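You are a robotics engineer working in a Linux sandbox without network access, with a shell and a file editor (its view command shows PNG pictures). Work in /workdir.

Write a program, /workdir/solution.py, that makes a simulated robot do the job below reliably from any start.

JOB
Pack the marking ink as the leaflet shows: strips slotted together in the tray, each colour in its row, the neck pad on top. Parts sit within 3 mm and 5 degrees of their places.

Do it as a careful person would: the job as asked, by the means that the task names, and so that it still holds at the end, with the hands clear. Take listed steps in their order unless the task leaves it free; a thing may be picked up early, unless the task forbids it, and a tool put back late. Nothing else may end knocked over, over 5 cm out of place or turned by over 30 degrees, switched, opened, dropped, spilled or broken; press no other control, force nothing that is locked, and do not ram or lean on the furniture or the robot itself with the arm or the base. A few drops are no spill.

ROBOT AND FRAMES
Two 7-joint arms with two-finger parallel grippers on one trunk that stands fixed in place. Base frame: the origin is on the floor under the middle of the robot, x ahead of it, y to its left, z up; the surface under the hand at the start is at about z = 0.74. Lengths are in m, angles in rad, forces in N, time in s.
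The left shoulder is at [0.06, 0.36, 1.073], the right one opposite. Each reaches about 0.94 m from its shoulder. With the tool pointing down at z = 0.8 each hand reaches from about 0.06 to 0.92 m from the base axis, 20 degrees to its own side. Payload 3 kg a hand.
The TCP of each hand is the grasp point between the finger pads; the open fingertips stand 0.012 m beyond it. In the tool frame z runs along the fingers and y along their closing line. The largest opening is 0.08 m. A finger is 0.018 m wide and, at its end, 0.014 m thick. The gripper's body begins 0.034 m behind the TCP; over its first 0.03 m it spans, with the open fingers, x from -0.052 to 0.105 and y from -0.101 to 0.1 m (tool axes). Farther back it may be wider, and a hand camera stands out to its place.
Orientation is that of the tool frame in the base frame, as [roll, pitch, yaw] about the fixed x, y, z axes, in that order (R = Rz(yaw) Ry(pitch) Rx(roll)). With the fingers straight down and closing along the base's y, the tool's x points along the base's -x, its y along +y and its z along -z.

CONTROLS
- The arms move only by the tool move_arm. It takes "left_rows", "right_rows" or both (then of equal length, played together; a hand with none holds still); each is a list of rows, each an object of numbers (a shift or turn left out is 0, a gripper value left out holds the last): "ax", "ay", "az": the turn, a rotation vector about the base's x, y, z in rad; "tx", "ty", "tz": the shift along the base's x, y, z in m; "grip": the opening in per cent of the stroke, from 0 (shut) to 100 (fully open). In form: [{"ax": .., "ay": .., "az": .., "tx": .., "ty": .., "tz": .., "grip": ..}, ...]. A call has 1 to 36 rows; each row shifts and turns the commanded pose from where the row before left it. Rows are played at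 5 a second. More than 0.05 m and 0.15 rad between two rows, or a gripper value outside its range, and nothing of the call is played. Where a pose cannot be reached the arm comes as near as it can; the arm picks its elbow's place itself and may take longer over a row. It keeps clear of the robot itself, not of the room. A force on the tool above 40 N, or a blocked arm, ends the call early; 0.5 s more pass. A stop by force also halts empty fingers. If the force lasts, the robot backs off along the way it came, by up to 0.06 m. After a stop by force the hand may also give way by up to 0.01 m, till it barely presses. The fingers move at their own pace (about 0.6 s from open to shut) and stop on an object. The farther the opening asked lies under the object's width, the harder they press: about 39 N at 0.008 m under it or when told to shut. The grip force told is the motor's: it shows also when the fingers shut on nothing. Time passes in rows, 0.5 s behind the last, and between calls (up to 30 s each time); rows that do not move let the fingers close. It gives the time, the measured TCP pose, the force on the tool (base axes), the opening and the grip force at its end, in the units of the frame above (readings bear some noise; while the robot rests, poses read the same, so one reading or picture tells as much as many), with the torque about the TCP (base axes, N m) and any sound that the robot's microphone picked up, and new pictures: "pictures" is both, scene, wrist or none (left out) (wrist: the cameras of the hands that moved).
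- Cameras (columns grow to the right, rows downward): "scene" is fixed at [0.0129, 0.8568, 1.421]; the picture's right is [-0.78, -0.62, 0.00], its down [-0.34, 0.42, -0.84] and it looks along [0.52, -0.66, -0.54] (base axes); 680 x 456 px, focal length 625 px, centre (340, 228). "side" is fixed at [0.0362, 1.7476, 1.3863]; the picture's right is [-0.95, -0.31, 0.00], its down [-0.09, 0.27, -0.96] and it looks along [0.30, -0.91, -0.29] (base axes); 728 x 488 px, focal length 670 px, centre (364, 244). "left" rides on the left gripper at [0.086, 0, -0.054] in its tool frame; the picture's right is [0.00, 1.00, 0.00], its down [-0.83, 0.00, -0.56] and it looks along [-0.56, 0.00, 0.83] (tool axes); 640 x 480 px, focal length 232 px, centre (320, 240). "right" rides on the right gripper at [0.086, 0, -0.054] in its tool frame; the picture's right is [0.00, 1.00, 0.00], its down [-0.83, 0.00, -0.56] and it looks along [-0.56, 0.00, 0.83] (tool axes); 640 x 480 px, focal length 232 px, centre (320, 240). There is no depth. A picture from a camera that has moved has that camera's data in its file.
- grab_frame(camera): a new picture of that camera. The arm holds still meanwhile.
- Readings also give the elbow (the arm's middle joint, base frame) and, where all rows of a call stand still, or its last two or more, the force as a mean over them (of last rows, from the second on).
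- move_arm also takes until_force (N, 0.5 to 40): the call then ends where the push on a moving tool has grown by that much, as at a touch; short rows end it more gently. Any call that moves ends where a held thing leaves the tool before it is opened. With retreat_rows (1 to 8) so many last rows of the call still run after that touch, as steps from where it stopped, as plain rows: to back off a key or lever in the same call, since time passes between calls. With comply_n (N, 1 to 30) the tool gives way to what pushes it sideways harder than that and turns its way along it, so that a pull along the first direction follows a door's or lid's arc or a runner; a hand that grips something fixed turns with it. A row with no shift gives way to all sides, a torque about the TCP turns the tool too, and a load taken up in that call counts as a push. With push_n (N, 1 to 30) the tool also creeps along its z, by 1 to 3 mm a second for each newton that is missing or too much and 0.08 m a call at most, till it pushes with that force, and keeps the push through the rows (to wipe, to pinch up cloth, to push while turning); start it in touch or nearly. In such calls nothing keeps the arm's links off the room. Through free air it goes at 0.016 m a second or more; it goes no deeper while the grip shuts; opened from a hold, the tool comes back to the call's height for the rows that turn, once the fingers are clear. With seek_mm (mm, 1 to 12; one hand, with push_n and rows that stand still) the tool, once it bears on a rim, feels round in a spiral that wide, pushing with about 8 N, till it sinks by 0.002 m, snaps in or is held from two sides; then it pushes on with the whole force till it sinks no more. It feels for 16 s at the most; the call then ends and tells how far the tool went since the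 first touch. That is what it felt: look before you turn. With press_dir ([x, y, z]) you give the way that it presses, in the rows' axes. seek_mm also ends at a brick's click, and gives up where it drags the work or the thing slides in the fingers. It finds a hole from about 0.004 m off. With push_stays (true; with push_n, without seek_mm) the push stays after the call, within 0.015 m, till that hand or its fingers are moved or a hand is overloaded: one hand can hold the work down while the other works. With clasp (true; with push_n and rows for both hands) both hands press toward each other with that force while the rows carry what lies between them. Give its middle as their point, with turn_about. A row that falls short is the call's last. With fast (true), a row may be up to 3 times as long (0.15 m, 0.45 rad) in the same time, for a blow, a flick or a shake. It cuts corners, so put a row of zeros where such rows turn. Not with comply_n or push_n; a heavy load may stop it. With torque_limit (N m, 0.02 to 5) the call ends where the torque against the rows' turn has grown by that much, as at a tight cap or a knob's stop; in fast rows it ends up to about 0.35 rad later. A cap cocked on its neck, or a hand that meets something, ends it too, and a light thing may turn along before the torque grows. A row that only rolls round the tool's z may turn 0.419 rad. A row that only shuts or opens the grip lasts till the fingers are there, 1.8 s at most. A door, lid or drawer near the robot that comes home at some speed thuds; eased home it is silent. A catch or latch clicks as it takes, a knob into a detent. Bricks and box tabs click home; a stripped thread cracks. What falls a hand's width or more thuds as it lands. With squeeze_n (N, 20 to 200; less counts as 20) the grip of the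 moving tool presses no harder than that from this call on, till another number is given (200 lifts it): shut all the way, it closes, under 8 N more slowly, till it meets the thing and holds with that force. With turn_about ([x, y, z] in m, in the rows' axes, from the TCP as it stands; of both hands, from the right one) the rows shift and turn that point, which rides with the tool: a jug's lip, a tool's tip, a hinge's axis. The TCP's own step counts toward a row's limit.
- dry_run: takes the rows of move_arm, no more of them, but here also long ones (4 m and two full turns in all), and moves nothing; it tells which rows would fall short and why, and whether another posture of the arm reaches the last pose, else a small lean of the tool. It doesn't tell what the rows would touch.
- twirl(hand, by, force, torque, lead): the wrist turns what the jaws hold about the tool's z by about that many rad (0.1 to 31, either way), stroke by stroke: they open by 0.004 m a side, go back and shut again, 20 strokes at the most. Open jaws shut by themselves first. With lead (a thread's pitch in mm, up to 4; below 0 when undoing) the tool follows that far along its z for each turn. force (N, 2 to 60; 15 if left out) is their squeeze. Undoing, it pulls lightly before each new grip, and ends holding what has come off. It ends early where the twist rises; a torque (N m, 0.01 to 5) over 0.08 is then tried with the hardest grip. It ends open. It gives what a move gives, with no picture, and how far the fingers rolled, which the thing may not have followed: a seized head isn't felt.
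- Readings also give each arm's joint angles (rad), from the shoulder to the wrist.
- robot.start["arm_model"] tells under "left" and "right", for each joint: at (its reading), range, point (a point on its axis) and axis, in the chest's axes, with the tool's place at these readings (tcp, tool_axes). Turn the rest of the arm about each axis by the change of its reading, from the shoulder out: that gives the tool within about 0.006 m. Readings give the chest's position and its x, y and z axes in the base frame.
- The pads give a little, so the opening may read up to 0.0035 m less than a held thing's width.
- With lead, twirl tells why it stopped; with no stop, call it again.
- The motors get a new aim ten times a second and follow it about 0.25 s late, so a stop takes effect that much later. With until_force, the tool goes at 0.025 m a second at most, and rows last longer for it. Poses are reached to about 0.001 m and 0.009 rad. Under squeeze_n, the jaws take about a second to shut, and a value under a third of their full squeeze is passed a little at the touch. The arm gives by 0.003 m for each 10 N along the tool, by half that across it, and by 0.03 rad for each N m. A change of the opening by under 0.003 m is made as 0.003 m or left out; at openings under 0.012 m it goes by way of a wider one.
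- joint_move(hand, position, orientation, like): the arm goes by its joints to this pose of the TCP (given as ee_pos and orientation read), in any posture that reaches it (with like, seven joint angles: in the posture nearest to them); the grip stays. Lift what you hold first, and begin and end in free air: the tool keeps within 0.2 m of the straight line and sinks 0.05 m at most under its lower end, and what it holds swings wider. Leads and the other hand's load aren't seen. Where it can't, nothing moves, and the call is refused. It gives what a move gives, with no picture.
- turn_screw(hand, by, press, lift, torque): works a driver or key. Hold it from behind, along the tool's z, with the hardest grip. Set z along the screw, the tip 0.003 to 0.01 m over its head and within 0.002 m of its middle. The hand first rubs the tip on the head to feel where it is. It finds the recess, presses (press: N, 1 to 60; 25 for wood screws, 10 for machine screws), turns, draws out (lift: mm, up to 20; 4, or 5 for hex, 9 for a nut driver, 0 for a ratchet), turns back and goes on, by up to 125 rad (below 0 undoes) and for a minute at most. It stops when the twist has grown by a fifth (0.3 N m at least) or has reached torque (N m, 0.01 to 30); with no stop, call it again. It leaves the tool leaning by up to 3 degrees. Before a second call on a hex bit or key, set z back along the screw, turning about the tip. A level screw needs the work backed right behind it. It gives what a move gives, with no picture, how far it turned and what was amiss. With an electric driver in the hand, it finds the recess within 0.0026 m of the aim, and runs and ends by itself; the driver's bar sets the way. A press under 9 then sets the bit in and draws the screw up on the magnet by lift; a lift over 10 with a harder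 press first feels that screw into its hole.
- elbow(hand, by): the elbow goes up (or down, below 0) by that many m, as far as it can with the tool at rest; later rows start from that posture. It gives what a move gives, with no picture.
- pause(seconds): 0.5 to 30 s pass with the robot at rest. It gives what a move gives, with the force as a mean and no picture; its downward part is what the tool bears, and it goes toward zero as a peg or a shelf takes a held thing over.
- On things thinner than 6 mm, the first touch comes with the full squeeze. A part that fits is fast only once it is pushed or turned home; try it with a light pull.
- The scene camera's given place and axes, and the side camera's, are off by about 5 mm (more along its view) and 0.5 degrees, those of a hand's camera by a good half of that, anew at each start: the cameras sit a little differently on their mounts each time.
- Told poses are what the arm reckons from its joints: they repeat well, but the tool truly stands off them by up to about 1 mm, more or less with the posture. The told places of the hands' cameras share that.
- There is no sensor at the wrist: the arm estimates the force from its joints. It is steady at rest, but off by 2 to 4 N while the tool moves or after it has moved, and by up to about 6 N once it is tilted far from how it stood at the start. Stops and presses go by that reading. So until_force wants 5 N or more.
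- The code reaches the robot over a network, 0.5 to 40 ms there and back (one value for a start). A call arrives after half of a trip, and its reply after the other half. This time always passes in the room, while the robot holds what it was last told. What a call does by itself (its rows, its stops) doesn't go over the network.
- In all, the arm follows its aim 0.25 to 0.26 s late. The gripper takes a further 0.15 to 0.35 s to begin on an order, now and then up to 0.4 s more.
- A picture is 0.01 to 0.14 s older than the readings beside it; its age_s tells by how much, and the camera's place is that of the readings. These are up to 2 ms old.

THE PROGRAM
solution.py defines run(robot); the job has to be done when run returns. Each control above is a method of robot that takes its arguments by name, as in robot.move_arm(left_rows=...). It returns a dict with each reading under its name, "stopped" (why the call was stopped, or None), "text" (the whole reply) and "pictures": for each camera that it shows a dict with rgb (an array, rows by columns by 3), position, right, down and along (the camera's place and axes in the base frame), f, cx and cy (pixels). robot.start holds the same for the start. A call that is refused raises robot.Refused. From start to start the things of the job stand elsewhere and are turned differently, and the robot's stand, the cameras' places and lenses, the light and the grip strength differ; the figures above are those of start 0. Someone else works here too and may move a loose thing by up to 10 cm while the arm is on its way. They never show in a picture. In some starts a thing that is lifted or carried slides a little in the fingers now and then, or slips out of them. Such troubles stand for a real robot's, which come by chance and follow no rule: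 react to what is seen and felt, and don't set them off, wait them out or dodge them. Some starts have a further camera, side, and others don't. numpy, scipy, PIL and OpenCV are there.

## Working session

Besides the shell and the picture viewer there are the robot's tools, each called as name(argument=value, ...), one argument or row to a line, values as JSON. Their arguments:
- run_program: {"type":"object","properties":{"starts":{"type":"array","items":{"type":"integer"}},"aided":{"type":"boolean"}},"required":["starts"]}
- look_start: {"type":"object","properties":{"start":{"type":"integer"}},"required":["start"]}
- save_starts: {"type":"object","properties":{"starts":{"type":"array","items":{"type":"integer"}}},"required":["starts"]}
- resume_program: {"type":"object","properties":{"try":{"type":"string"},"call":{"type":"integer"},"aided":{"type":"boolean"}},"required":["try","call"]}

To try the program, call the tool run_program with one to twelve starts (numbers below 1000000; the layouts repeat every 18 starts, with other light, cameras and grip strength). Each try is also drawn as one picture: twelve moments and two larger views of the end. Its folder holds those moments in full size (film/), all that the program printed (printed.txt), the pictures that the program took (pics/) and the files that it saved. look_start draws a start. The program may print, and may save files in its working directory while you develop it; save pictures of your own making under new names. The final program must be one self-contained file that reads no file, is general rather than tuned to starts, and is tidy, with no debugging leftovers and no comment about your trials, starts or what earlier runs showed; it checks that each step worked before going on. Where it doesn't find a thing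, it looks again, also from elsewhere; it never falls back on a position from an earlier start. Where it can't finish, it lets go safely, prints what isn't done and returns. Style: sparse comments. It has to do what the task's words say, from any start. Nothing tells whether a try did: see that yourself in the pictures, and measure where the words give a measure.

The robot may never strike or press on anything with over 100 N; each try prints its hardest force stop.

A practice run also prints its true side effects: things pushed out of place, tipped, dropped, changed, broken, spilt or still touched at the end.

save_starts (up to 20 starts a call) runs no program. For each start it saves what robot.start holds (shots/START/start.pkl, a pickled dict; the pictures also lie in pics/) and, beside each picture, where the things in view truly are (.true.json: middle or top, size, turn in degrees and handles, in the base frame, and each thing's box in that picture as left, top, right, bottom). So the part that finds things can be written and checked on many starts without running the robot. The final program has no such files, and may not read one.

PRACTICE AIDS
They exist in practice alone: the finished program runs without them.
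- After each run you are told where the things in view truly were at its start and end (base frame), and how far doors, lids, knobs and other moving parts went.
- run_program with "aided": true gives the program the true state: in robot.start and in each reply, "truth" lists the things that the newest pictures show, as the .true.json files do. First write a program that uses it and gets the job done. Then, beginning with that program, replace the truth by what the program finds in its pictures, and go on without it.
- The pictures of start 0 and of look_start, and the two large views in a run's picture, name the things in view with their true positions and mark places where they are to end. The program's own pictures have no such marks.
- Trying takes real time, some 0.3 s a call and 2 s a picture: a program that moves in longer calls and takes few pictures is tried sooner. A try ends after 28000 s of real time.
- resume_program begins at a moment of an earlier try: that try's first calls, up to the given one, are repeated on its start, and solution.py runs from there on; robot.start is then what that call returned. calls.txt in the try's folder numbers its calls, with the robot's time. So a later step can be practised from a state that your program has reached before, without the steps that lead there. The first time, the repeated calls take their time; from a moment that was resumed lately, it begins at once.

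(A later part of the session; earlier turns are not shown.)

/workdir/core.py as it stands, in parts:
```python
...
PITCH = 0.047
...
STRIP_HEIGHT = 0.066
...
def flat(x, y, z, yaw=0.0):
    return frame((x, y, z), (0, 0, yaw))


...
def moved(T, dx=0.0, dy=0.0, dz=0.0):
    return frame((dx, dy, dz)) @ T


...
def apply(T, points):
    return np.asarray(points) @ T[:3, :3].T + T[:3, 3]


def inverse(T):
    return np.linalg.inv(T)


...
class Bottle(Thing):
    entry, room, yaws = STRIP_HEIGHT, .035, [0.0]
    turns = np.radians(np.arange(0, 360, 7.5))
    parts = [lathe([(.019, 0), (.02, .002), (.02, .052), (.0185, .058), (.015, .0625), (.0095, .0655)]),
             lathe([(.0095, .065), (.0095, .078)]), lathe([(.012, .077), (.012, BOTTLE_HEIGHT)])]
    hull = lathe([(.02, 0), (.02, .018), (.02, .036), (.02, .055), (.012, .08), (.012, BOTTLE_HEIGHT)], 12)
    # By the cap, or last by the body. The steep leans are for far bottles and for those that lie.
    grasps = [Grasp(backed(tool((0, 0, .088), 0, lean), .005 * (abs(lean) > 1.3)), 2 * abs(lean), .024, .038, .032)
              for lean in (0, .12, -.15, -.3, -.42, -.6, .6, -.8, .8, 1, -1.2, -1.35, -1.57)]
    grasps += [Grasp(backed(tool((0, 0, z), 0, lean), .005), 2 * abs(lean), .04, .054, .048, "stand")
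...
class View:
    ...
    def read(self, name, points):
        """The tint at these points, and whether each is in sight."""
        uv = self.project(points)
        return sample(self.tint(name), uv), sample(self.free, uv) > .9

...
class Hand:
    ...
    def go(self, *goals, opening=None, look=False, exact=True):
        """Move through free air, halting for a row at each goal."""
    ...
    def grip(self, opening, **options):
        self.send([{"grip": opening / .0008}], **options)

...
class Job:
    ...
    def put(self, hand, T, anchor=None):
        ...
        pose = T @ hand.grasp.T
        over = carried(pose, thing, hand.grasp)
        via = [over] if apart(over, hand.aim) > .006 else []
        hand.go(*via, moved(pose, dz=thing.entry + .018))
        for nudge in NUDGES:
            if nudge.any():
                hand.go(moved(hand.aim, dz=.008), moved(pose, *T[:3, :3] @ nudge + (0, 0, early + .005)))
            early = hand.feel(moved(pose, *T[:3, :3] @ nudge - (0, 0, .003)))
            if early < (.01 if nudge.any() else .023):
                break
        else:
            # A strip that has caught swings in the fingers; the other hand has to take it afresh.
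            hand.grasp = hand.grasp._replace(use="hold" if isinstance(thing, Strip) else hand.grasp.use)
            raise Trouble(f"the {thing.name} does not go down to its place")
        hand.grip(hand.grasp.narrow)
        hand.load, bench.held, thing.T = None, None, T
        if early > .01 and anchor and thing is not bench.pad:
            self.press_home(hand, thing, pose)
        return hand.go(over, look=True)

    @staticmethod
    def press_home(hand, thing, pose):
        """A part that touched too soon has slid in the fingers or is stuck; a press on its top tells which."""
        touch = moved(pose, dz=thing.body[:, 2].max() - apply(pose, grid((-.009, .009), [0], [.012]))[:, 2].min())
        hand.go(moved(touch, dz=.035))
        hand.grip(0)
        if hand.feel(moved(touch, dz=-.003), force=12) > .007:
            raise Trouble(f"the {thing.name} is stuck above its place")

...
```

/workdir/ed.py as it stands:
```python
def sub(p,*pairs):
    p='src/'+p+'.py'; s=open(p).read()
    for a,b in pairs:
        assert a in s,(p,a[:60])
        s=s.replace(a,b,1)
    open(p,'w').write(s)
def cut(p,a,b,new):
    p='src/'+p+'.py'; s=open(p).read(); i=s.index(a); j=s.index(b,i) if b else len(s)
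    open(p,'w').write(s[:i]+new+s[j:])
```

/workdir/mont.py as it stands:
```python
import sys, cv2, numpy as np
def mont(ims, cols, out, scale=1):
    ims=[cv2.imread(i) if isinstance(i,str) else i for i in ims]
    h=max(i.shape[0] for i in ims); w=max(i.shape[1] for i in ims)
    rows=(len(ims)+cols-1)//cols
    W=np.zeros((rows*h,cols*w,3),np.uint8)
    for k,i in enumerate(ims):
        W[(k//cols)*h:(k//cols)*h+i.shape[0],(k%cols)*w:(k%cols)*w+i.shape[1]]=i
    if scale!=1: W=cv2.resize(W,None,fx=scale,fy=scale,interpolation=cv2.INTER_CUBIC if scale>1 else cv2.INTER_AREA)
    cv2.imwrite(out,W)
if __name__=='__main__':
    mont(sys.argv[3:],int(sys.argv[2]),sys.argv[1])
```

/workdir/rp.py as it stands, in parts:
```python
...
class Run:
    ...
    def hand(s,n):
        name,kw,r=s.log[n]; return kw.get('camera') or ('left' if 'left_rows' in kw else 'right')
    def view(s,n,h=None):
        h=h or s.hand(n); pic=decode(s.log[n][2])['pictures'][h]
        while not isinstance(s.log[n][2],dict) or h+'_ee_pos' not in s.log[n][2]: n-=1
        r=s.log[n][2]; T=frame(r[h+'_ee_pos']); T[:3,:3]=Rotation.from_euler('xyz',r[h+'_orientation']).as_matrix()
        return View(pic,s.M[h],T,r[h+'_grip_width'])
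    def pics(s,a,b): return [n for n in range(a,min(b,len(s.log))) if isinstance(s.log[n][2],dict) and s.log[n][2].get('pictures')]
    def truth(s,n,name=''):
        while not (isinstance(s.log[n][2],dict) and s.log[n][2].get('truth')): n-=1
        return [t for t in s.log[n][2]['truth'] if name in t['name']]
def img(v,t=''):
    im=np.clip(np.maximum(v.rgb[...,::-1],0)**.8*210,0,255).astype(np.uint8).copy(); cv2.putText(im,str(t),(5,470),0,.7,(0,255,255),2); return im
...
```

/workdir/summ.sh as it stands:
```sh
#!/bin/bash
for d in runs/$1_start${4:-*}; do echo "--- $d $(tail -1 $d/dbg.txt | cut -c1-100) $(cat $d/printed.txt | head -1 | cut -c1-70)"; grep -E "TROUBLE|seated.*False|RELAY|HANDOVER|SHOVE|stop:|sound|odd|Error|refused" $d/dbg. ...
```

run_program(
  starts=[218,224,225,227,229,230,231,232],
  aided=true,
)

```text
start 218: the program ran to its end; ended at 1213 s after 428 calls; force stops 0; side effects: ip blue0 on the floor; picture: runs/026_start218/film.png
truly, at the start (base frame, m): bottle tray middle [0.733, 0.082, 0.775], turned -87.0 degrees; long strip middle [0.775, 0.384, 0.785], turned -85.0 degrees; long strip middle [0.815, 0.387, 0.785], turned -85.0 degrees; short strip middle [0.656, 0.373, 0.785], turned -85.0 degrees; short strip middle [0.696, 0.377, 0.785], turned -85.0 degrees; short strip middle [0.736, 0.38, 0.785], turned -85.0 degrees; black marking ink bottle middle [0.466, -0.072, 0.788], turned -43.0 degrees; black marking ink bottle middle [0.763, -0.214, 0.788], turned -179.0 degrees; black marking ink bottle middle [0.476, -0.171, 0.788], turned 8.0 degrees; blue marking ink bottle middle [0.853, 0.051, 0.788], turned 23.0 degrees; blue marking ink bottle middle [0.531, 0.012, 0.788], turned -134.0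 degrees; blue marking ink bottle middle [0.567, -0.246, 0.788], turned -170.0 degrees; red marking ink bottle middle [0.668, -0.092, 0.788], turned 23.0 degrees; red marking ink bottle middle [0.593, -0.121, 0.788], turned 21.0 degrees; red marking ink bottle middle [0.918, -0.154, 0.788], turned 88.0 degrees; green marking ink bottle middle [0.665, -0.171, 0.788], turned -39.0 degrees
truly, at the end (base frame, m): bottle tray middle [0.735, 0.083, 0.775], turned -87.0 degrees; long strip middle [0.712, 0.081, 0.777], turned -87.0 degrees; long strip middle [0.759, 0.084, 0.777], turned -87.0 degrees; short strip middle [0.733, 0.129, 0.777], turned 3.0 degrees; short strip middle [0.735, 0.082, 0.777], turned 3.0 degrees; short strip middle [0.738, 0.036, 0.777], turned 3.0 degrees; black marking ink bottle middle [0.732, 0.154, 0.792], turned -17.0 degrees; black marking ink bottle middle [0.778, 0.155, 0.792], turned -131.0 degrees; black marking ink bottle middle [0.685, 0.15, 0.792], turned 41.0 degrees; blue marking ink bottle middle [0.296, -0.36, 0.02], turned -81.0 degrees; blue marking ink bottle middle [0.687, 0.104, 0.792], turned -138.0 degrees; blue marking ink bottle middle [0.782, 0.11, 0.792], turned -168.0 degrees; red marking ink bottle middle [0.668, -0.092, 0.788], turned 23.0 degrees; red marking ink bottle middle [0.593, -0.121, 0.788], turned 21.0 degrees; red marking ink bottle middle [0.918, -0.154, 0.788], turned 88.0 degrees; green marking ink bottle middle [0.665, -0.171, 0.788], turned -39.0 degrees
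Stopped, since not all parts can be found. Not packed: 1 x blue bottle, 3 x red bottle, 3 x green bottle, 1 x neck pad

start 224: the program ran to its end; ended at 651 s after 330 calls; force stops 0; side effects: none; picture: runs/026_start224/film.png
truly, at the start (base frame, m): bottle tray middle [0.559, 0.04, 0.775], turned -84.0 degrees; long strip middle [0.45, 0.26, 0.785], turned -85.0 degrees; long strip middle [0.49, 0.264, 0.785], turned -85.0 degrees; short strip middle [0.33, 0.249, 0.785], turned -85.0 degrees; short strip middle [0.37, 0.253, 0.785], turned -85.0 degrees; short strip middle [0.41, 0.256, 0.785], turned -85.0 degrees; black marking ink bottle middle [0.69, -0.083, 0.788], turned 157.0 degrees; black marking ink bottle middle [0.386, -0.1, 0.788], turned 170.0 degrees; black marking ink bottle middle [0.819, -0.193, 0.788], turned -3.0 degrees; blue marking ink bottle middle [0.574, -0.402, 0.788], turned -81.0 degrees; blue marking ink bottle middle [0.539, -0.179, 0.788], turned -70.0 degrees; blue marking ink bottle middle [0.42, -0.253, 0.788], turned 165.0 degrees; red marking ink bottle middle [0.537, -0.102, 0.788], turned -180.0 degrees; red marking ink bottle middle [0.624, -0.11, 0.788], turned 8.0 degrees; red marking ink bottle middle [0.464, -0.148, 0.788], turned 164.0 degrees; green marking ink bottle middle [0.741, -0.176, 0.788], turned 120.0 degrees
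truly, at the end (base frame, m): bottle tray middle [0.562, 0.039, 0.775], turned -84.0 degrees; long strip middle [0.538, 0.038, 0.777], turned -84.0 degrees; long strip middle [0.585, 0.042, 0.777], turned -84.0 degrees; short strip middle [0.561, 0.04, 0.777], turned -174.0 degrees; short strip middle [0.566, -0.007, 0.777], turned -174.0 degrees; short strip middle [0.557, 0.087, 0.777], turned 6.0 degrees; black marking ink bottle middle [0.601, 0.115, 0.792], turned 178.0 degrees; black marking ink bottle middle [0.555, 0.11, 0.792], turned 177.0 degrees; black marking ink bottle middle [0.508, 0.104, 0.792], turned -115.0 degrees; blue marking ink bottle middle [0.606, 0.069, 0.792], turned -23.0 degrees; blue marking ink bottle middle [0.56, 0.062, 0.792], turned -64.0 degrees; blue marking ink bottle middle [0.514, 0.058, 0.792], turned -174.0 degrees; red marking ink bottle middle [0.611, 0.021, 0.792], turned -148.0 degrees; red marking ink bottle middle [0.519, 0.011, 0.792], turned 36.0 degrees; red marking ink bottle middle [0.564, 0.017, 0.792], turned -174.0 degrees; green marking ink bottle middle [0.569, -0.03, 0.792], turned 156.0 degrees

start 225: the program ran to its end; ended at 654 s after 329 calls; force stops 0; side effects: none; picture: runs/026_start225/film.png
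truly, at the start (base frame, m): bottle tray middle [0.541, 0.07, 0.775], turned -9.0 degrees; long strip middle [0.528, 0.344, 0.785], turned -67.0 degrees; long strip middle [0.565, 0.359, 0.785], turned -67.0 degrees; short strip middle [0.418, 0.297, 0.785], turned -67.0 degrees; short strip middle [0.455, 0.313, 0.785], turned -67.0 degrees; short strip middle [0.491, 0.328, 0.785], turned -67.0 degrees; black marking ink bottle middle [0.48, -0.226, 0.788], turned -102.0 degrees; black marking ink bottle middle [0.588, -0.361, 0.788], turned 133.0 degrees; black marking ink bottle middle [0.564, -0.103, 0.788], turned 105.0 degrees; blue marking ink bottle middle [0.685, -0.26, 0.788], turned -171.0 degrees; blue marking ink bottle middle [0.263, -0.085, 0.788], turned 174.0 degrees; blue marking ink bottle middle [0.298, -0.22, 0.788], turned -37.0 degrees; red marking ink bottle middle [0.397, -0.245, 0.788], turned -108.0 degrees; red marking ink bottle middle [0.665, -0.123, 0.788], turned 106.0 degrees; red marking ink bottle middle [0.487, -0.377, 0.788], turned -146.0 degrees; green marking ink bottle middle [0.426, -0.135, 0.788], turned 167.0 degrees
truly, at the end (base frame, m): bottle tray middle [0.543, 0.07, 0.775], turned -9.0 degrees; long strip middle [0.547, 0.093, 0.777], turned -8.0 degrees; long strip middle [0.54, 0.046, 0.777], turned -9.0 degrees; short strip middle [0.497, 0.077, 0.777], turned -98.0 degrees; short strip middle [0.544, 0.07, 0.777], turned -98.0 degrees; short strip middle [0.59, 0.063, 0.777], turned -99.0 degrees; black marking ink bottle middle [0.467, 0.033, 0.792], turned -88.0 degrees; black marking ink bottle middle [0.474, 0.08, 0.792], turned 177.0 degrees; black marking ink bottle middle [0.481, 0.126, 0.792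], turned 119.0 degrees; blue marking ink bottle middle [0.513, 0.026, 0.792], turned -142.0 degrees; blue marking ink bottle middle [0.523, 0.074, 0.792], turned 158.0 degrees; blue marking ink bottle middle [0.526, 0.119, 0.792], turned 89.0 degrees; red marking ink bottle middle [0.566, 0.066, 0.792], turned -78.0 degrees; red marking ink bottle middle [0.56, 0.019, 0.792], turned 120.0 degrees; red marking ink bottle middle [0.573, 0.113, 0.792], turned -109.0 degrees; green marking ink bottle middle [0.612, 0.06, 0.792], turned 173.0 degrees

start 227: the program ran to its end; ended at 987 s after 472 calls; force stops 0; side effects: none; picture: runs/026_start227/film.png
truly, at the start (base frame, m): bottle tray middle [0.634, 0.131, 0.775], turned -2.0 degrees; long strip middle [0.53, 0.443, 0.785], turned -89.0 degrees; long strip middle [0.57, 0.444, 0.785], turned -89.0 degrees; short strip middle [0.41, 0.441, 0.785], turned -89.0 degrees; short strip middle [0.45, 0.442, 0.785], turned -89.0 degrees; short strip middle [0.49, 0.443, 0.785], turned -89.0 degrees; black marking ink bottle middle [0.659, -0.027, 0.788], turned 146.0 degrees; black marking ink bottle middle [0.778, -0.21, 0.788], turned -112.0 degrees; black marking ink bottle middle [0.751, -0.06, 0.788], turned 68.0 degrees; blue marking ink bottle middle [0.443, -0.309, 0.788], turned -139.0 degrees; blue marking ink bottle middle [0.366, -0.171, 0.788], turned 86.0 degrees; blue marking ink bottle middle [0.507, -0.206, 0.788], turned 5.0 degrees; red marking ink bottle middle [0.638, -0.239, 0.788], turned -67.0 degrees; red marking ink bottle middle [0.446, -0.154, 0.788], turned -90.0 degrees; red marking ink bottle middle [0.683, -0.163, 0.788], turned 96.0 degrees; green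 marking ink bottle middle [0.374, -0.287, 0.788], turned 11.0 degrees
truly, at the end (base frame, m): bottle tray middle [0.635, 0.13, 0.775], turned -2.0 degrees; long strip middle [0.634, 0.107, 0.777], turned -2.0 degrees; long strip middle [0.635, 0.154, 0.777], turned -2.0 degrees; short strip middle [0.682, 0.129, 0.777], turned -91.0 degrees; short strip middle [0.635, 0.13, 0.777], turned -92.0 degrees; short strip middle [0.588, 0.131, 0.777], turned -92.0 degrees; black marking ink bottle middle [0.565, 0.133, 0.792], turned 159.0 degrees; black marking ink bottle middle [0.566, 0.18, 0.792], turned -158.0 degrees; black marking ink bottle middle [0.564, 0.086, 0.792], turned 89.0 degrees; blue marking ink bottle middle [0.612, 0.131, 0.792], turned -89.0 degrees; blue marking ink bottle middle [0.613, 0.178, 0.792], turned 129.0 degrees; blue marking ink bottle middle [0.611, 0.084, 0.792], turned 17.0 degrees; red marking ink bottle middle [0.66, 0.13, 0.792], turned -38.0 degrees; red marking ink bottle middle [0.657, 0.083, 0.792], turned -84.0 degrees; red marking ink bottle middle [0.659, 0.177, 0.792], turned 128.0 degrees; green marking ink bottle middle [0.706, 0.128, 0.792], turned 31.0 degrees

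start 229: the program ran to its end; ended at 642 s after 344 calls; force stops 0; side effects: none; picture: runs/026_start229/film.png
truly, at the start (base frame, m): bottle tray middle [0.673, 0.014, 0.775], turned -96.0 degrees; long strip middle [0.706, 0.28, 0.785], turned -83.0 degrees; long strip middle [0.746, 0.285, 0.785], turned -83.0 degrees; short strip middle [0.587, 0.266, 0.785], turned -83.0 degrees; short strip middle [0.627, 0.271, 0.785], turned -83.0 degrees; short strip middle [0.666, 0.276, 0.785], turned -83.0 degrees; black marking ink bottle middle [0.637, -0.251, 0.788], turned -164.0 degrees; black marking ink bottle middle [0.808, -0.309, 0.788], turned -82.0 degrees; black marking ink bottle middle [0.54, -0.32, 0.788], turned -140.0 degrees; blue marking ink bottle middle [0.703, -0.336, 0.788], turned 57.0 degrees; blue marking ink bottle middle [0.544, -0.432, 0.788], turned 100.0 degrees; blue marking ink bottle middle [0.374, -0.335, 0.788], turned 121.0 degrees; red marking ink bottle middle [0.468, -0.319, 0.788], turned 15.0 degrees; red marking ink bottle middle [0.803, -0.048, 0.788], turned -41.0 degrees; red marking ink bottle middle [0.517, -0.158, 0.788], turned 23.0 degrees; green marking ink bottle middle [0.433, -0.221, 0.788], turned -43.0 degrees
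truly, at the end (base frame, m): bottle tray middle [0.676, 0.013, 0.775], turned -96.0 degrees; long strip middle [0.652, 0.016, 0.777], turned -96.0 degrees; long strip middle [0.699, 0.012, 0.777], turned -97.0 degrees; short strip middle [0.681, 0.061, 0.777], turned -6.0 degrees; short strip middle [0.676, 0.014, 0.777], turned -6.0 degrees; short strip middle [0.67, -0.033, 0.777], turned -6.0 degrees; black marking ink bottle middle [0.683, 0.084, 0.792], turned -133.0 degrees; black marking ink bottle middle [0.732, 0.077, 0.792], turned -58.0 degrees; black marking ink bottle middle [0.638, 0.088, 0.792], turned -108.0 degrees; blue marking ink bottle middle [0.678, 0.035, 0.792], turned 95.0 degrees; blue marking ink bottle middle [0.632, 0.041, 0.792], turned 146.0 degrees; blue marking ink bottle middle [0.725, 0.032, 0.792], turned -6.0 degrees; red marking ink bottle middle [0.674, -0.011, 0.792], turned 47.0 degrees; red marking ink bottle middle [0.721, -0.015, 0.792], turned -55.0 degrees; red marking ink bottle middle [0.626, -0.005, 0.792], turned 39.0 degrees; green marking ink bottle middle [0.715, -0.062, 0.792], turned -27.0 degrees

start 230: the program ran to its end; ended at 856 s after 404 calls; force stops 0; side effects: none; picture: runs/026_start230/film.png
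truly, at the start (base frame, m): bottle tray middle [0.647, 0.095, 0.775], turned 83.0 degrees; long strip middle [0.663, 0.366, 0.785], turned -87.0 degrees; long strip middle [0.703, 0.369, 0.785], turned -87.0 degrees; short strip middle [0.543, 0.359, 0.785], turned -87.0 degrees; short strip middle [0.583, 0.362, 0.785], turned -87.0 degrees; short strip middle [0.623, 0.364, 0.785], turned -87.0 degrees; black marking ink bottle middle [0.555, -0.176, 0.788], turned -156.0 degrees; black marking ink bottle middle [0.45, -0.229, 0.788], turned -115.0 degrees; black marking ink bottle middle [0.778, -0.259, 0.788], turned 143.0 degrees; blue marking ink bottle middle [0.643, -0.171, 0.788], turned 143.0 degrees; blue marking ink bottle middle [0.349, -0.174, 0.788], turned 137.0 degrees; blue marking ink bottle middle [0.459, -0.148, 0.788], turned -112.0 degrees; red marking ink bottle middle [0.688, -0.259, 0.788], turned 69.0 degrees; red marking ink bottle middle [0.793, -0.064, 0.788], turned 26.0 degrees; red marking ink bottle middle [0.519, -0.313, 0.788], turned 58.0 degrees; green marking ink bottle middle [0.633, -0.05, 0.788], turned -169.0 degrees
truly, at the end (base frame, m): bottle tray middle [0.649, 0.093, 0.775], turned 82.0 degrees; long strip middle [0.626, 0.097, 0.777], turned -98.0 degrees; long strip middle [0.673, 0.091, 0.777], turned -98.0 degrees; short strip middle [0.656, 0.14, 0.777], turned -8.0 degrees; short strip middle [0.649, 0.094, 0.777], turned -8.0 degrees; short strip middle [0.643, 0.048, 0.777], turned 172.0 degrees; black marking ink bottle middle [0.707, 0.157, 0.792], turned -126.0 degrees; black marking ink bottle middle [0.66, 0.163, 0.792], turned -33.0 degrees; black marking ink bottle middle [0.613, 0.169,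 0.792], turned -179.0 degrees; blue marking ink bottle middle [0.606, 0.123, 0.792], turned 173.0 degrees; blue marking ink bottle middle [0.654, 0.117, 0.792], turned 144.0 degrees; blue marking ink bottle middle [0.699, 0.111, 0.792], turned 39.0 degrees; red marking ink bottle middle [0.647, 0.069, 0.792], turned 98.0 degrees; red marking ink bottle middle [0.692, 0.064, 0.792], turned 41.0 degrees; red marking ink bottle middle [0.602, 0.076, 0.792], turned -38.0 degrees; green marking ink bottle middle [0.639, 0.023, 0.792], turned -162.0 degrees

start 231: the program ran to its end; ended at 761 s after 382 calls; force stops 0; side effects: none; picture: runs/026_start231/film.png
truly, at the start (base frame, m): bottle tray middle [0.677, 0.136, 0.775], turned -178.0 degrees; long strip middle [0.656, 0.351, 0.785], turned -90.0 degrees; long strip middle [0.696, 0.351, 0.785], turned -90.0 degrees; short strip middle [0.536, 0.352, 0.785], turned -90.0 degrees; short strip middle [0.576, 0.351, 0.785], turned -90.0 degrees; short strip middle [0.616, 0.351, 0.785], turned -90.0 degrees; black marking ink bottle middle [0.824, -0.131, 0.788], turned 9.0 degrees; black marking ink bottle middle [0.66, -0.163, 0.788], turned -24.0 degrees; black marking ink bottle middle [0.719, -0.235, 0.788], turned -169.0 degrees; blue marking ink bottle middle [0.636, -0.071, 0.788], turned 86.0 degrees; blue marking ink bottle middle [0.821, -0.207, 0.788], turned -5.0 degrees; blue marking ink bottle middle [0.597, -0.382, 0.788], turned -20.0 degrees; red marking ink bottle middle [0.685, -0.36, 0.788], turned -62.0 degrees; red marking ink bottle middle [0.622, 0.0, 0.788], turned -103.0 degrees; red marking ink bottle middle [0.531, -0.247, 0.788], turned -144.0 degrees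; green marking ink bottle middle [0.446, -0.107, 0.788], turned -14.0 degrees
truly, at the end (base frame, m): bottle tray middle [0.679, 0.134, 0.775], turned -178.0 degrees; long strip middle [0.678, 0.157, 0.777], turned 2.0 degrees; long strip middle [0.68, 0.11, 0.777], turned 2.0 degrees; short strip middle [0.631, 0.132, 0.777], turned -88.0 degrees; short strip middle [0.679, 0.134, 0.777], turned -88.0 degrees; short strip middle [0.726, 0.135, 0.777], turned -88.0 degrees; black marking ink bottle middle [0.751, 0.09, 0.792], turned 26.0 degrees; black marking ink bottle middle [0.747, 0.183, 0.792], turned 1.0 degrees; black marking ink bottle middle [0.749, 0.137, 0.792], turned -101.0 degrees; blue marking ink bottle middle [0.703, 0.134, 0.792], turned 103.0 degrees; blue marking ink bottle middle [0.705, 0.087, 0.792], turned 13.0 degrees; blue marking ink bottle middle [0.702, 0.183, 0.792], turned -170.0 degrees; red marking ink bottle middle [0.653, 0.133, 0.792], turned 66.0 degrees; red marking ink bottle middle [0.654, 0.18, 0.792], turned -94.0 degrees; red marking ink bottle middle [0.657, 0.086, 0.792], turned -120.0 degrees; green marking ink bottle middle [0.612, 0.085, 0.792], turned 10.0 degrees

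start 232: the program ran to its end; ended at 699 s after 348 calls; force stops 0; side effects: none; picture: runs/026_start232/film.png
truly, at the start (base frame, m): bottle tray middle [0.648, -0.021, 0.775], turned -91.0 degrees; long strip middle [0.711, 0.324, 0.785], turned -69.0 degrees; long strip middle [0.749, 0.338, 0.785], turned -69.0 degrees; short strip middle [0.6, 0.28, 0.785], turned -69.0 degrees; short strip middle [0.637, 0.295, 0.785], turned -69.0 degrees; short strip middle [0.674, 0.309, 0.785], turned -69.0 degrees; black marking ink bottle middle [0.873, -0.2, 0.788], turned 76.0 degrees; black marking ink bottle middle [0.554, -0.271, 0.788], turned 98.0 degrees; black marking ink bottle middle [0.756, -0.419, 0.788], turned 171.0 degrees; blue marking ink bottle middle [0.643, -0.345, 0.788], turned -60.0 degrees; blue marking ink bottle middle [0.568, -0.338, 0.788], turned 49.0 degrees; blue marking ink bottle middle [0.505, -0.177, 0.788], turned -135.0 degrees; red marking ink bottle middle [0.801, -0.215, 0.788], turned 172.0 degrees; red marking ink bottle middle [0.733, -0.225, 0.788], turned -145.0 degrees; red marking ink bottle middle [0.465, -0.379, 0.788], turned 38.0 degrees; green marking ink bottle middle [0.438, -0.313, 0.788], turned 89.0 degrees
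truly, at the end (base frame, m): bottle tray middle [0.649, -0.022, 0.775], turned -90.0 degrees; long strip middle [0.626, -0.021, 0.777], turned -90.0 degrees; long strip middle [0.673, -0.021, 0.777], turned -90.0 degrees; short strip middle [0.65, 0.026, 0.777], turned -1.0 degrees; short strip middle [0.649, -0.021, 0.777], turned -1.0 degrees; short strip middle [0.649, -0.068, 0.777], turned -1.0 degrees; black marking ink bottle middle [0.651, 0.049, 0.792], turned -135.0 degrees; black marking ink bottle middle [0.603, 0.048, 0.792], turned 128.0 degrees; black marking ink bottle middle [0.696, 0.049, 0.792], turned -4.0 degrees; blue marking ink bottle middle [0.649, 0.001, 0.792], turned -120.0 degrees; blue marking ink bottle middle [0.697, 0.0, 0.792], turned 94.0 degrees; blue marking ink bottle middle [0.604, 0.003, 0.792], turned -128.0 degrees; red marking ink bottle middle [0.696, -0.046, 0.792], turned -151.0 degrees; red marking ink bottle middle [0.649, -0.046, 0.792], turned -115.0 degrees; red marking ink bottle middle [0.602, -0.046, 0.792], turned 83.0 degrees; green marking ink bottle middle [0.602, -0.091, 0.792], turned 126.0 degrees
```

```bash
cd /workdir && ./summ.sh 026 150 14 218; awk '$1>=180 && $1<=215 || /^!!|^   /' runs/026_start218/dbg.txt | grep -v locate | cut -c1-170 | head -40; ./summ.sh 026 110 30 | grep '^!!\|^---' | grep -v "held thing left"
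```

```text
--- runs/026_start218 END 428 1213.4 Stopped, since not all parts can be found. Not packed: 1 x blue bottle
117 224s RELAY 0.4400,-0.0700,0.7400,37.5
FORCED DROP 157 blue bottle 5 12
180 355s [blue  [0.729 0.052 0.825] 147.0 96] seen blu0.729,0.052!z0.826,t96,h-139
201 406s HO left s0.24 c0.45 h89 cost 1.2 true [2.6 0.3 -0.3] tilt 16
!! 213 425.9 put the blue bottle does not go down to its place
   stop: 215 429.7 stopped in row 10 right hand: the held thing left the tool; the commanded pose is now the measured
!! 215 429.7 survey stopped in row 10 right hand: the held thing left the tool; the commanded pose is now the measured one
!! 289 706.5 survey not all parts can be found
!! 358 957.6 survey not all parts can be found
!! 427 1209.9 survey not all parts can be found
   sound FORCED DROP 157 blue bottle 5 12
!! TROUBLE 158 305.6 put forced drop
180 355s take_stock True blu0.729,0.052!z0.826,t96,h-139
180 355s survey odd: [('blue ', [0.729, 0.052, 0.825], 147.0, 96)] seen blu0.729,0.052!z0.826,t96,h-139
181 355s choose == left blue bottle grasp 1.57 lean 0.11/0.11 roll 0.00 pick 0.646 put 0.000
182 372s refresh blue bottle (0.7654,0.0834,0.8316,41.0) s0.63 c0.00 h88 d0.6
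183 374s feel 0.0 F[0.3, -0.5, -1.5]
184 376s feel 0.0 F[-2.4, -0.4, -1.2]
196 393s feel 0.0 F[-1.0, 1.8, -0.3]
201 406s settle UNWOUND
201 406s hand_over HANDOVER from left s0.24 c0.45 h89 moved [3.8 -2.3 -0.0 -52.0 -34.6 35.4] cost 1.2 true [2.6 0.3 -0.3] tilt 16
203 411s check_grasp blue bottle s0.24 c0.45 h89 [-4.0 3.6 1.6 -31.7 -48.8 -42.0] w23.0 true [2.2 -0.2 0.1] tilt 0
205 415s feel 25.1 F[-1.5, -0.2, -0.4]
207 418s feel 24.8 F[-2.0, -0.9, -1.0]
209 421s feel 25.0 F[-1.2, 1.0, -0.1]
211 423s feel 24.9 F[-1.3, 1.9, 0.0]
213 426s feel 25.0 F[-2.4, 1.3, -1.2]
!! TROUBLE 213 425.9 put the blue bottle does not go down to its place
   stop: 215 429.7 stopped in row 10 (right hand): the held thing left the tool; the commanded pose is now the measured
   sound 215 thud
!! TROUBLE 215 429.7 survey stopped in row 10 (right hand): the held thing left the tool; the commanded pose is now the measured one
   sound 216 thud
!! TROUBLE 289 706.5 survey not all parts can be found
!! TROUBLE 358 957.6 survey not all parts can be found
!! TROUBLE 427 1209.9 survey not all parts can be found
--- runs/026_start218 END 428 1213.4 Stopped, since not all parts can be found. Not packed: 1 x blue bottle
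!! 213 425.9 put the blue bottle does not go down to its place
!! 289 706.5 survey not all parts can be found
!! 358 957.6 survey not all parts can be found
!! 427 1209.9 survey not all parts can be found
--- runs/026_start224 END 330 651.1 
--- runs/026_start225 END 329 654.4 
--- runs/026_start227 END 472 986.8 
--- runs/026_start229 END 344 641.7 
--- runs/026_start230 END 404 856.3 
!! 311 687.1 step the green bottle is not where it was
--- runs/026_start231 END 382 760.8 
--- runs/026_start232 END 348 699.4 
```

```bash
cd /workdir && python - <<'E'
from rp import *
R=Run('026_start218')
print(R.log[205][2]['text'][:900])
for n in (203,204,205,207,213,214,215):
    r=R.log[n][2]; print(n,r['right_ee_pos'],r['right_orientation'],r['right_grip_width'],r['right_elbow'],[ (t['centre'],t['tilt']) for t in r.get('truth',[]) if 'blue' in t['name']][:1])
ims=[img(R.view(n),n) for n in R.pics(202,216)]
mont(ims,2,'v/a.png'); print(len(ims))
E
ls runs/026_start218/film | head -14
```

```text
clock: 415.4
left_ee_pos: [0.3298, 0.4998, 1.12]
left_orientation: [-3.14, -0.002, 3.136]
left_contact_force: [-0.2, 1.2, -1.3]
left_wrist_torque: [-0.08, 0.04, 0.03]
left_grip_width: 0.0624
left_grip_force: 0.1
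left_joint angles: [-0.44, -0.824, -0.031, 2.66, -0.024, 1.307, -0.459]
left_elbow: [-0.0999, 0.2879, 1.348]
right_ee_pos: [0.4997, 0.0054, 0.85]
right_orientation: [3.138, 0.6, -3.018]
right_contact_force: [-1.5, -0.2, -0.4]
right_wrist_torque: [-0.06, -0.26, -0.16]
right_grip_width: 0.0223
right_grip_force: 25.0
right_joint angles: [-1.197, -0.935, 2.128, 2.227, 1.56, 0.206, -0.365]
right_elbow: [0.023, -0.074, 1.226]
right joints allow a turn about the tool's z of: [2.443, -5.585]
chest position: [-0.0, -0.0001, 1.0732]
chest axes: [[1.0, 0.0, 0.0001], [0.0, 1.0, 0.0001], [-0.0001, -0.0001, 1.0]]
stopped in row 3 (right hand): the force on the tool changed by as much as was as
203 [0.4996, 0.0046, 0.9482] [-3.135, 0.591, -3.002] 0.023 [-0.018, -0.1051, 1.261] [([0.498, 0.004, 0.907], 0)]
204 [0.4994, 0.0049, 0.9119] [3.138, 0.599, -3.018] 0.023 [-0.0021, -0.0951, 1.2528] [([0.498, 0.004, 0.871], 1)]
205 [0.4997, 0.0054, 0.85] [3.138, 0.6, -3.018] 0.0223 [0.023, -0.074, 1.226] [([0.499, 0.005, 0.788], 0)]
207 [0.4992, 0.0066, 0.8497] [3.14, 0.601, -3.012] 0.0223 [0.0232, -0.073, 1.225] [([0.499, 0.006, 0.788], 0)]
213 [0.4979, 0.0055, 0.8499] [3.14, 0.597, -3.011] 0.0223 [0.021, -0.0739, 1.225] [([0.497, 0.005, 0.788], 0)]
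214 [0.4979, 0.0043, 0.9481] [-3.142, 0.596, -3.011] 0.0223 [-0.0169, -0.107, 1.2649] [([0.497, 0.004, 0.886], 0)]
215 [0.4697, -0.2805, 1.0602] [3.138, -0.297, -3.141] 0.0 [0.067, -0.2062, 1.361] [([0.406, -0.375, 0.761], 104)]
2
00_0s.png
01_39s.png
02_88s.png
03_126s.png
04_179s.png
05_248s.png
06_393s.png
07_553s.png
08_697s.png
09_818s.png
10_1027s.png
11_1213s.png
```

```bash
cd /workdir && sed -n '1,/^class Bottle/p' src/b_things.py
```

```text
# ---------------------------------------------------------------- the things

# The tool's pose in the thing's frame, its cost, and the openings: on the thing, to take it and to let it go.
# Its use: "pack" serves for all, "stand" not in the tray, "hold" not for putting down, "lift" only for picking up.
Grasp = collections.namedtuple("Grasp", "T cost width wide narrow use", defaults=["pack"])


class Thing:
    """A rigid thing. parts: convex point sets that make its outline; marks: (tint, points, weight)
    that a coarse search scores; hull: points that the hands keep clear of; turns: its symmetry;
    slack: how far a fit may move it; entry: how far it slides in to its place; room: how much
    free table it needs round its middle; astray: it does not stand as it should."""
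    parts = marks = hull = grasps = ()
    astray = False
    yaws = np.radians(np.arange(0, 180, 3))
    turns = (0, np.pi)
    slack = (.05, .05, 0, 0, 0, .5)
    lie = np.eye(4)
    T = None

    @property
    def xy(self):
        return self.T[:2, 3]

    @property
    def middle(self):
        return apply(self.T, (self.hull.min(0) + self.hull.max(0)) / 2)

    @property
    def bulk(self):
        return np.vstack([self.hull, *self.parts])

    @property
    def body(self):
        return apply(self.T, self.bulk)

    def at(self, T):
        other = copy.copy(self)
        other.T = T
        return other

    def judged(self, points, eye):
        """Which points of the outline can be relied on when seen from the eye."""
        return np.ones(len(points), bool)

    def rims(self, eye):
        """Points on the edges of its holes as seen from the eye, and the edges' directions."""
        return np.zeros((2, 0, 3))

    def variants(self, T):
        return [T @ flat(0, 0, 0, turn) for turn in self.turns]

    def like(self, T, former):
        """The pose, among those that look like T, that is turned most like the former one."""
        return T if former is None else max(self.variants(T), key=lambda V: np.trace(V[:3, :3].T @ former[:3, :3]))


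class Tray(Thing):
    name, tint = "tray", "card"
    parts = [grid((-.0965, .0965), (-.073, .073), (0, RIM))]
    marks = [("tray", border(.090, .067, RIM, .03), 1), ("tray", border(.090, .067, 0, .03), 1),
             ("tray", border(.106, .083, RIM, .03), -.7), ("tray", border(.106, .083, 0, .03), -.3)]
    hull = np.vstack([border(.0965, .073, z, .008) for z in (.01, .03, .05, RIM)])

    def covers(self, point):
        return np.all(abs(apply(inverse(self.T), point)[:2]) < (.0965, .073))


class Pad(Thing):
    name, tint, entry, room = "neck pad", "card", .03, .13
    holes = grid(PITCH * (np.arange(4) - 1.5), PITCH * (np.arange(3) - 1), [.004])
    parts = [grid((-.0965, .0965), (-.073, .073), (0, .004))] + [
        grid((s * .0935, s * .0965), (-.073, .073), (0, .0297)) for s in (-1, 1)]
    marks = [("card", grid(PITCH * (np.arange(5) - 2) * .96, (-.067, -.0235, .0235, .067), [.004]), 1),
             ("card", grid(PITCH * (np.arange(3) - 1), PITCH * (np.arange(3) - 1), [.004]), .5),
             ("card", holes, -1.2), ("card", grid(np.linspace(-.08, .08, 5), (-.082, .082), [.004]), -.3)]
    face = grid((-.0935, .0935), (-.073, .073), [.004])[[0, 1, 3, 2]]
    hull = np.vstack([border(.0965, .073, .004, .01), grid((-.095, .095), np.linspace(-.072, .072, 19), [.03])])
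    # By a flap, where the inner finger will come down between two caps.
    grasps = [Grasp(tool((.095, y, .023), yaw, lean), 2 * abs(lean), .003, .018, .0125)
              for lean in (0, -.15, .15, -.3) for y in (-PITCH / 2, PITCH / 2) for yaw in (-np.pi / 2, np.pi / 2)]

    def judged(self, points, eye):
        """On the tray only the near edges of the holes stand out."""
        if self.astray or self.T is None or self.T[2, 3] < TABLE + RIM / 2:
            return super().judged(points, eye)
        return np.all(abs(points[:, :2]) < (.09, .07), 1) & (points[:, 2] > 0)

    def rims(self, eye):
        out = np.tile(lathe([(.0154, 0)], 16), (len(self.holes), 1))
        points = np.repeat(self.holes, 16, 0) + out
        points[((eye - points) * out).sum(1) < 0, 2] = 0
        return points, np.cross((0, 0, 1), out)


class Strip(Thing):
    tint, entry = "card", STRIP_HEIGHT

    def __init__(self, long, slot=None):
        self.name, self.slot = "long strip" if long else "short strip", slot
        self.half = half = .0915 if long else .068
        faces = (-.0015, .0015)
        self.parts = [np.vstack([grid((-half, half), faces, (.006, STRIP_HEIGHT - .006)),
                                 grid((.0035 - half, half - .0035), faces, (0, STRIP_HEIGHT))])]
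        self.hull = grid(np.linspace(-half, half, 24), [0], np.linspace(0, STRIP_HEIGHT, 6))
        self.face = grid((-half, half), [0], (0, STRIP_HEIGHT))[[0, 1, 3, 2]]
        self.gaps = grid((-PITCH, 0, PITCH) if long else (-PITCH / 2, PITCH / 2), [0],
                         .033 + np.linspace(.003, .026, 8) * (1 if long else -1))
        self.grasps = [Grasp(tool((x, 0, STRIP_HEIGHT - depth), 0, lean), 2 * abs(lean) + 30 * abs(x), .003, .016, .014)
                       for x in ((0, -.0235, .0235, -.06, .06) if long else (0, -PITCH, PITCH))
                       for lean, depth in ((0, .009), (-.15, .008), (.12, .006), (-.3, .005), (-.4, .004))]
        # For a strip that has fallen: by its faces anywhere round its border, or else by both long edges.
        along = np.linspace(.011 - half, half - .011, 5)
        for lean in np.arange(-5, 7) * np.pi / 6:
            x, z = -np.sign(round(np.sin(lean), 1)), np.sign(round(np.cos(lean), 1))
            spots = grid([x * along[-1]] if x else along, [0], .033 + .022 * np.array([z] if z else (-1, 0, 1)))
            self.grasps += [Grasp(tool(spot, 0, lean), 3, .003, .016, .014, "hold") for spot in spots]
        for x, side, lean in itertools.product(along, (-1, 1), (0, -.4, .25)):
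            T = frame((x, 0, .033), (side * np.pi / 2, 0, 0)) @ tool((0, 0, .009 * abs(np.sin(lean)) + .0005), 0, lean)
            self.grasps.append(Grasp(backed(T, .012), 5 + 2 * abs(lean), STRIP_HEIGHT, .08, .08, "lift"))

    def lying(self):
        """The way that will point up once it lies flat, the height of its middle then, spots along
        its middle plane to press on, and the ways in which it can be drawn and pushed."""
        spots = apply(self.T, grid(np.linspace(-1, 1, 5) * (self.half - .016), [0], (.016, .033, .05)))
        return self.T[:3, 1] * np.sign(self.T[2, 1]), .0015, spots, list(lathe([(1, 0)], 16)), []

    def rims(self, eye):
        if abs(eye[1]) < .35 * np.linalg.norm(eye):
            return super().rims(eye)
        toward = np.array([0, np.sign(eye[1]), 0])
        out = np.repeat([(1, 0, 0), (-1, 0, 0)], len(self.gaps), 0)
        return np.tile(self.gaps, (2, 1)) + .0018 * out + .0015 * toward, np.cross(toward, out)


class Rack(Thing):
    name, tint = "strip rack", "brown"
    yaws = np.radians(np.arange(0, 360, 3))
    turns = (0,)
    stand = [grid((-.0695, .0695), (-.1, .1), (0, .012))] + [
        grid((s * .0605, s * .0685), (-.1, .1), (0, .032)) for s in (-1, 1)]
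    hull = np.vstack([border(.0685, .1, .032, .008), grid(np.linspace(-.05, .05, 7), np.linspace(-.1, .1, 13), [.012])])

    slots = [flat(0, .04 * k, .012) for k in range(-2, 3)]

    def __init__(self):
        self.strips = [Strip(k > 2, slot) for k, slot in enumerate(self.slots)]

    @property
    def vacant(self):
        return [self.T @ slot for slot in self.slots if all(apart(slot, strip.slot) > .01 for strip in self.strips)]

    @property
    def parts(self):
        return self.stand + [apply(strip.slot, strip.parts[0]) for strip in self.strips]

    @property
    def marks(self):
        return [("brown", border(.062, .094, .01, .03), 1), ("brown", border(.08, .112, .01, .03), -.7),
                ("rack", border(.064, .094, .03, .03), .5),
                ("tray", grid((-.04, 0, .04), (-.06, 0, .06), [.03]), -1)] + [
            ("card", apply(strip.slot, grid(np.linspace(-1, 1, 5) * (strip.half - .008), [0], [.058])), .14)
            for strip in self.strips]


class Bottle(Thing):
```

```bash
cd /workdir && python - <<'E'
from ed import *
sub('b_things',("""    slack: how far a fit may move it; entry: how far it slides in to its place; room: how much
    free table it needs round its middle; astray: it does not stand as it should.\"\"\"
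    parts = marks = hull = grasps = ()
    astray = False
""","""    slack: how far a fit may move it; entry: how far it slides in to its place; leeway: how far above
    that it may be let go; room: how much free table it needs; astray: it does not stand as it should.\"\"\"
    parts = marks = hull = grasps = ()
    astray, leeway = False, .023
"""),("    entry, room, yaws = STRIP_HEIGHT, .035, [0.0]","    entry, leeway, room, yaws = STRIP_HEIGHT, .04, .035, [0.0]"))
sub('f_job',("if early < (.01 if nudge.any() else .023):","if early < thing.leeway - .013 * nudge.any():"),
("self.press_home(hand, thing, pose)","self.press_home(hand, thing, pose, early)"),
("def press_home(hand, thing, pose):","def press_home(hand, thing, pose, early):"),
("hand.go(moved(touch, dz=.035))\n        hand.grip(0)","hand.go(moved(touch, dz=early + .015))\n        hand.grip(0)"))
E
python - <<'E'
# how far things have slid in the fingers, from early touches in natural runs
import glob,re
out=[]
for g in sorted(glob.glob('runs/02[3-6]*/dbg.txt')):
    L=open(g).read().splitlines()
    for i,l in enumerate(L):
        m=re.match(r'\d+ \d+s feel (\S+)',l)
        if m and float(m[1])>5 and 'check_grasp' in ' '.join(L[i-2:i]): out.append((g[5:17],[x for x in L[i-2:i] if 'check_grasp' in x][0].split()[4],float(m[1])))
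print(out)
E
```

```text
[('023_start200', 'bottle', 69.3), ('025_start220', 'pad', 31.0), ('026_start218', 'bottle', 25.1), ('026_start218', 'bottle', 24.8)]
```

```bash
cd /workdir && awk '$1>=128 && $1<=200 || /^!!/' runs/023_start200/dbg.txt | grep -v locate | cut -c1-170 | head -30; tail -12 runs/025_start220/dbg.txt | cut -c1-170
```

```text
!! TROUBLE 100 183.0 put stopped in row 3 (left hand): the held thing left the tool; the commanded pose is now the measured one
128 236s take_stock True bla0.468,-0.096!z0.760,t89,h-123
128 236s survey odd: [('black', [0.468, -0.095, 0.76], -33.0, 90)] seen bla0.468,-0.096!z0.760,t89,h-123
129 236s choose == right black bottle grasp 0.30 lean -0.30/-0.30 roll 0.00 pick 0.654 put 0.703
130 252s refresh black bottle (0.7620,-0.2152,0.7400,0.0) s1.00 c0.00 h37 d1.1
132 255s feel 0.0 F[0.6, 0.0, 3.1]
135 262s check_grasp black bottle s0.87 c0.00 h72 [-0.1 0.6 -0.0 0.0 0.0 -0.0] w23.1 true [-0.2 -0.1 -0.4] tilt 0
135 262s refresh tray (0.7333,0.0801,0.7400,-86.4) s0.96 c0.00 h184 d0.4
137 268s feel 0.0 F[2.5, -0.9, 5.3]
139 271s refresh tray (0.7337,0.0804,0.7400,-86.5) s0.91 c0.00 h212 d0.6
139 271s seated black bottle True
141 279s choose == left black bottle grasp 0.80 lean -0.76/0.80 roll 0.00 pick 0.616 put 0.648
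142 284s refresh black bottle (0.4951,-0.0558,0.7598,-123.1) s0.92 c0.00 h73 d1.3
143 288s feel 0.0 F[-0.8, 0.0, -0.5]
144 290s feel 0.0 F[-1.7, -1.3, -0.2]
147 297s check_grasp black bottle s0.92 c0.00 h73 [-1.6 3.0 1.6 5.3 -0.0 5.1] w23.1 true [0.2 -0.7 1.0] tilt 1
147 297s refresh tray (0.7335,0.0859,0.7400,-86.7) s0.72 c0.00 h113 d5.5
149 299s feel 69.3 F[1.2, -2.3, 0.5]
151 302s feel 69.0 F[1.7, -2.2, 2.4]
153 305s feel 68.7 F[2.3, -1.4, 2.4]
155 307s feel 68.9 F[1.3, -3.1, 1.8]
157 310s feel 68.8 F[2.0, -2.2, 2.2]
!! TROUBLE 157 309.8 put the black bottle does not go down to its place
163 326s take_stock False 
180 358s take_stock True 
180 358s survey odd: [('black', [0.659, 0.013, 0.922], 74.0, 48)] seen 
182 364s check_grasp black bottle s0.03 c0.91 h5 [0.1 2.2 -0.1 0.0 0.0 0.0] w23.1 true [0.7 -0.4 0.3] tilt 2
184 370s feel 4.2 F[0.4, -1.0, -0.1]
186 372s set_down RELAY (0.4400,-0.0700,0.7400,-0.0)
187 372s choose == left black bottle grasp 0.00 lean 0.00/-0.00 roll 0.00 pick 0.487 put 0.659
327 658s feel 3.1 F[-2.1, -0.6, 0.8]
329 661s refresh tray (0.5554,-0.0440,0.7400,-85.2) s0.67 c0.00 h213 d0.4
329 661s seated green bottle True
330 661s choose == left neck pad grasp 0.00 lean -0.00/-0.00 roll 0.00 pick 0.374 put 0.509
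331 664s refresh neck pad (0.3519,-0.0716,0.7400,101.1) s0.99 c0.00 h655 d0.9
333 667s feel 0.0 F[1.6, -0.1, 0.1]
336 672s check_grasp neck pad s0.80 c0.00 h283 [-0.6 -0.4 0.1 1.4 6.2 -2.1] w2.4
336 672s refresh tray (0.5561,-0.0432,0.7400,-85.1) s0.77 c0.00 h128 d1.1
338 675s feel 31.0 F[-1.1, -1.2, 2.0]
340 679s feel 0.0 F[0.3, 0.8, 4.5]
363 716s seated neck pad True [0.2 -1.8 70.0 0.0 0.0 -0.3] s0.71 c0.00 h620
END 364 719.5
```

```bash
cd /workdir && cat > t73.py <<'E'
from rp import *
import glob,sys,multiprocessing as mp
def one(d):
    txt=open(f'runs/{d}/dbg.txt').read()
    if 'seated neck pad True' not in txt: return []
    R=Run(d); yaw=float(re.findall(r'refresh tray \(\S+,\S+,\S+,(\S+)\)',txt)[-1])
    n=int(re.findall(r'(\d+) \d+s seated green bottle True',txt)[-1]); out=[]
    for when,k in (('before pad',n),('end',len(R.log)-1)):
        tr=R.truth(k,''); tray=[t for t in tr if 'tray' in t['name']]
        if not tray: continue
        T=flat(*tray[0]['centre'],np.radians(yaw))
        for t in tr:
            if 'ink bottle' in t['name']:
                p=apply(inverse(T),np.array(t['centre']))[:2]
                c=np.array([(np.clip(np.round(p[0]/PITCH+1.5),0,3)-1.5)*PITCH,np.round(p[1]/PITCH)*PITCH])
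                out.append((d,when,t['name'][:5],*np.round(1000*(p-c),1),*np.round(1000*c)))
    return out
if __name__=='__main__':
    ds=[g[5:] for g in sorted(glob.glob(sys.argv[1]))]
    with mp.Pool(2) as p: res=sum(p.map(one,ds,1),[])
    for when in ('before pad','end'):
        a=np.array([r[3:] for r in res if r[1]==when]); e=np.hypot(a[:,0],a[:,1])
        print(when,len(a),a[:,:2].mean(0).round(2),a[:,:2].std(0).round(2),np.percentile(e,[50,90,99,100]).round(1),(e>2.5).sum(),(e>3).sum())
    for r in res:
        if np.hypot(r[3],r[4])>2.7: print(*r)
E
python t73.py 'runs/02[3-6]_start*'
```

```text
before pad 320 [0.04 0.27] [0.89 0.83] [1.  1.8 3.  4. ] 8 4
end 320 [0.07 0.27] [0.89 0.82] [1.  1.8 2.9 4. ] 8 3
025_start220 before pad black -2.0 -2.8 -70.0 -0.0
025_start220 before pad black 2.4 1.7 -70.0 -47.0
025_start220 before pad blue  -2.8 -2.8 -24.0 -0.0
025_start220 end black 2.4 1.7 -70.0 -47.0
025_start220 end blue  -2.8 -2.8 -24.0 -0.0
025_start221 before pad black -2.9 0.9 -70.0 47.0
025_start221 end black -2.9 0.9 -70.0 47.0
025_start222 before pad black 2.7 0.2 -70.0 -47.0
025_start222 end black 2.7 0.2 -70.0 -47.0
026_start225 before pad blue  3.1 1.1 -24.0 0.0
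026_start225 end blue  3.1 1.1 -24.0 0.0
026_start230 before pad red m -0.1 2.8 24.0 -47.0
026_start230 end red m -0.1 2.8 24.0 -47.0
```

```bash
cd /workdir && cat > t74.py <<'E'
from rp import *
import sys
def hist(d,ink,cell):
    R=Run(d); yaws=[(int(a),float(b)) for a,b in re.findall(r'(\d+) \d+s refresh tray \(\S+,\S+,\S+,(\S+)\)',R.txt)]; last=None; out=[]
    for n,(nm,kw,r) in enumerate(R.log):
        if not isinstance(r,dict) or not r.get('truth'): continue
        tr=r['truth']; tray=[t for t in tr if 'tray' in t['name']]
        if not tray: continue
        yaw=min(yaws,key=lambda y:abs(y[0]-n))[1]; T=flat(*tray[0]['centre'],np.radians(yaw))
        for t in tr:
            if t['name'].startswith(ink) and abs(t['centre'][2]-.792)<.002:
                p=1000*apply(inverse(T),np.array(t['centre']))[:2]-cell
                if abs(p).max()<10 and (last is None or abs(p-last).max()>1.3): out.append('%d:%.1f,%.1f'%(n,*p)); last=p
    print(d,ink,out,re.findall(r'FORCED DROP (\d+ \w+)',R.txt),re.findall(r'(\d+) \d+s seated '+ink,R.txt))
hist('025_start220','black',(-70.5,0));hist('025_start220','black',(-70.5,-47));hist('025_start220','blue',(-23.5,0));hist('025_start221','black',(-70.5,47));hist('025_start222','black',(-70.5,-47));hist('026_start225','blue',(-23.5,0));hist('026_start230','red',(23.5,-47))
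E
python t74.py
```

```text
025_start220 black ['226:-0.9,-1.9'] ['99 black', '153 black', '245 blue'] ['93', '148', '228']
025_start220 black ['146:2.8,1.1', '147:1.4,0.6'] ['99 black', '153 black', '245 blue'] ['93', '148', '228']
025_start220 blue ['246:-2.8,-2.7'] ['99 black', '153 black', '245 blue'] ['239', '262']
025_start221 black ['114:-2.0,0.7'] ['121 blue', '155 blue'] ['94', '105', '116']
025_start222 black ['92:2.8,-0.9'] ['99 black', '133 blue', '223 red'] ['94', '116', '128']
026_start225 blue ['136:0.3,-0.5', '146:4.1,1.1'] ['145 blue', '246 green'] ['127', '138', '183']
026_start230 red ['307:0.0,1.8'] ['98 black', '188 blue', '270 red'] ['309', '329', '340']
```

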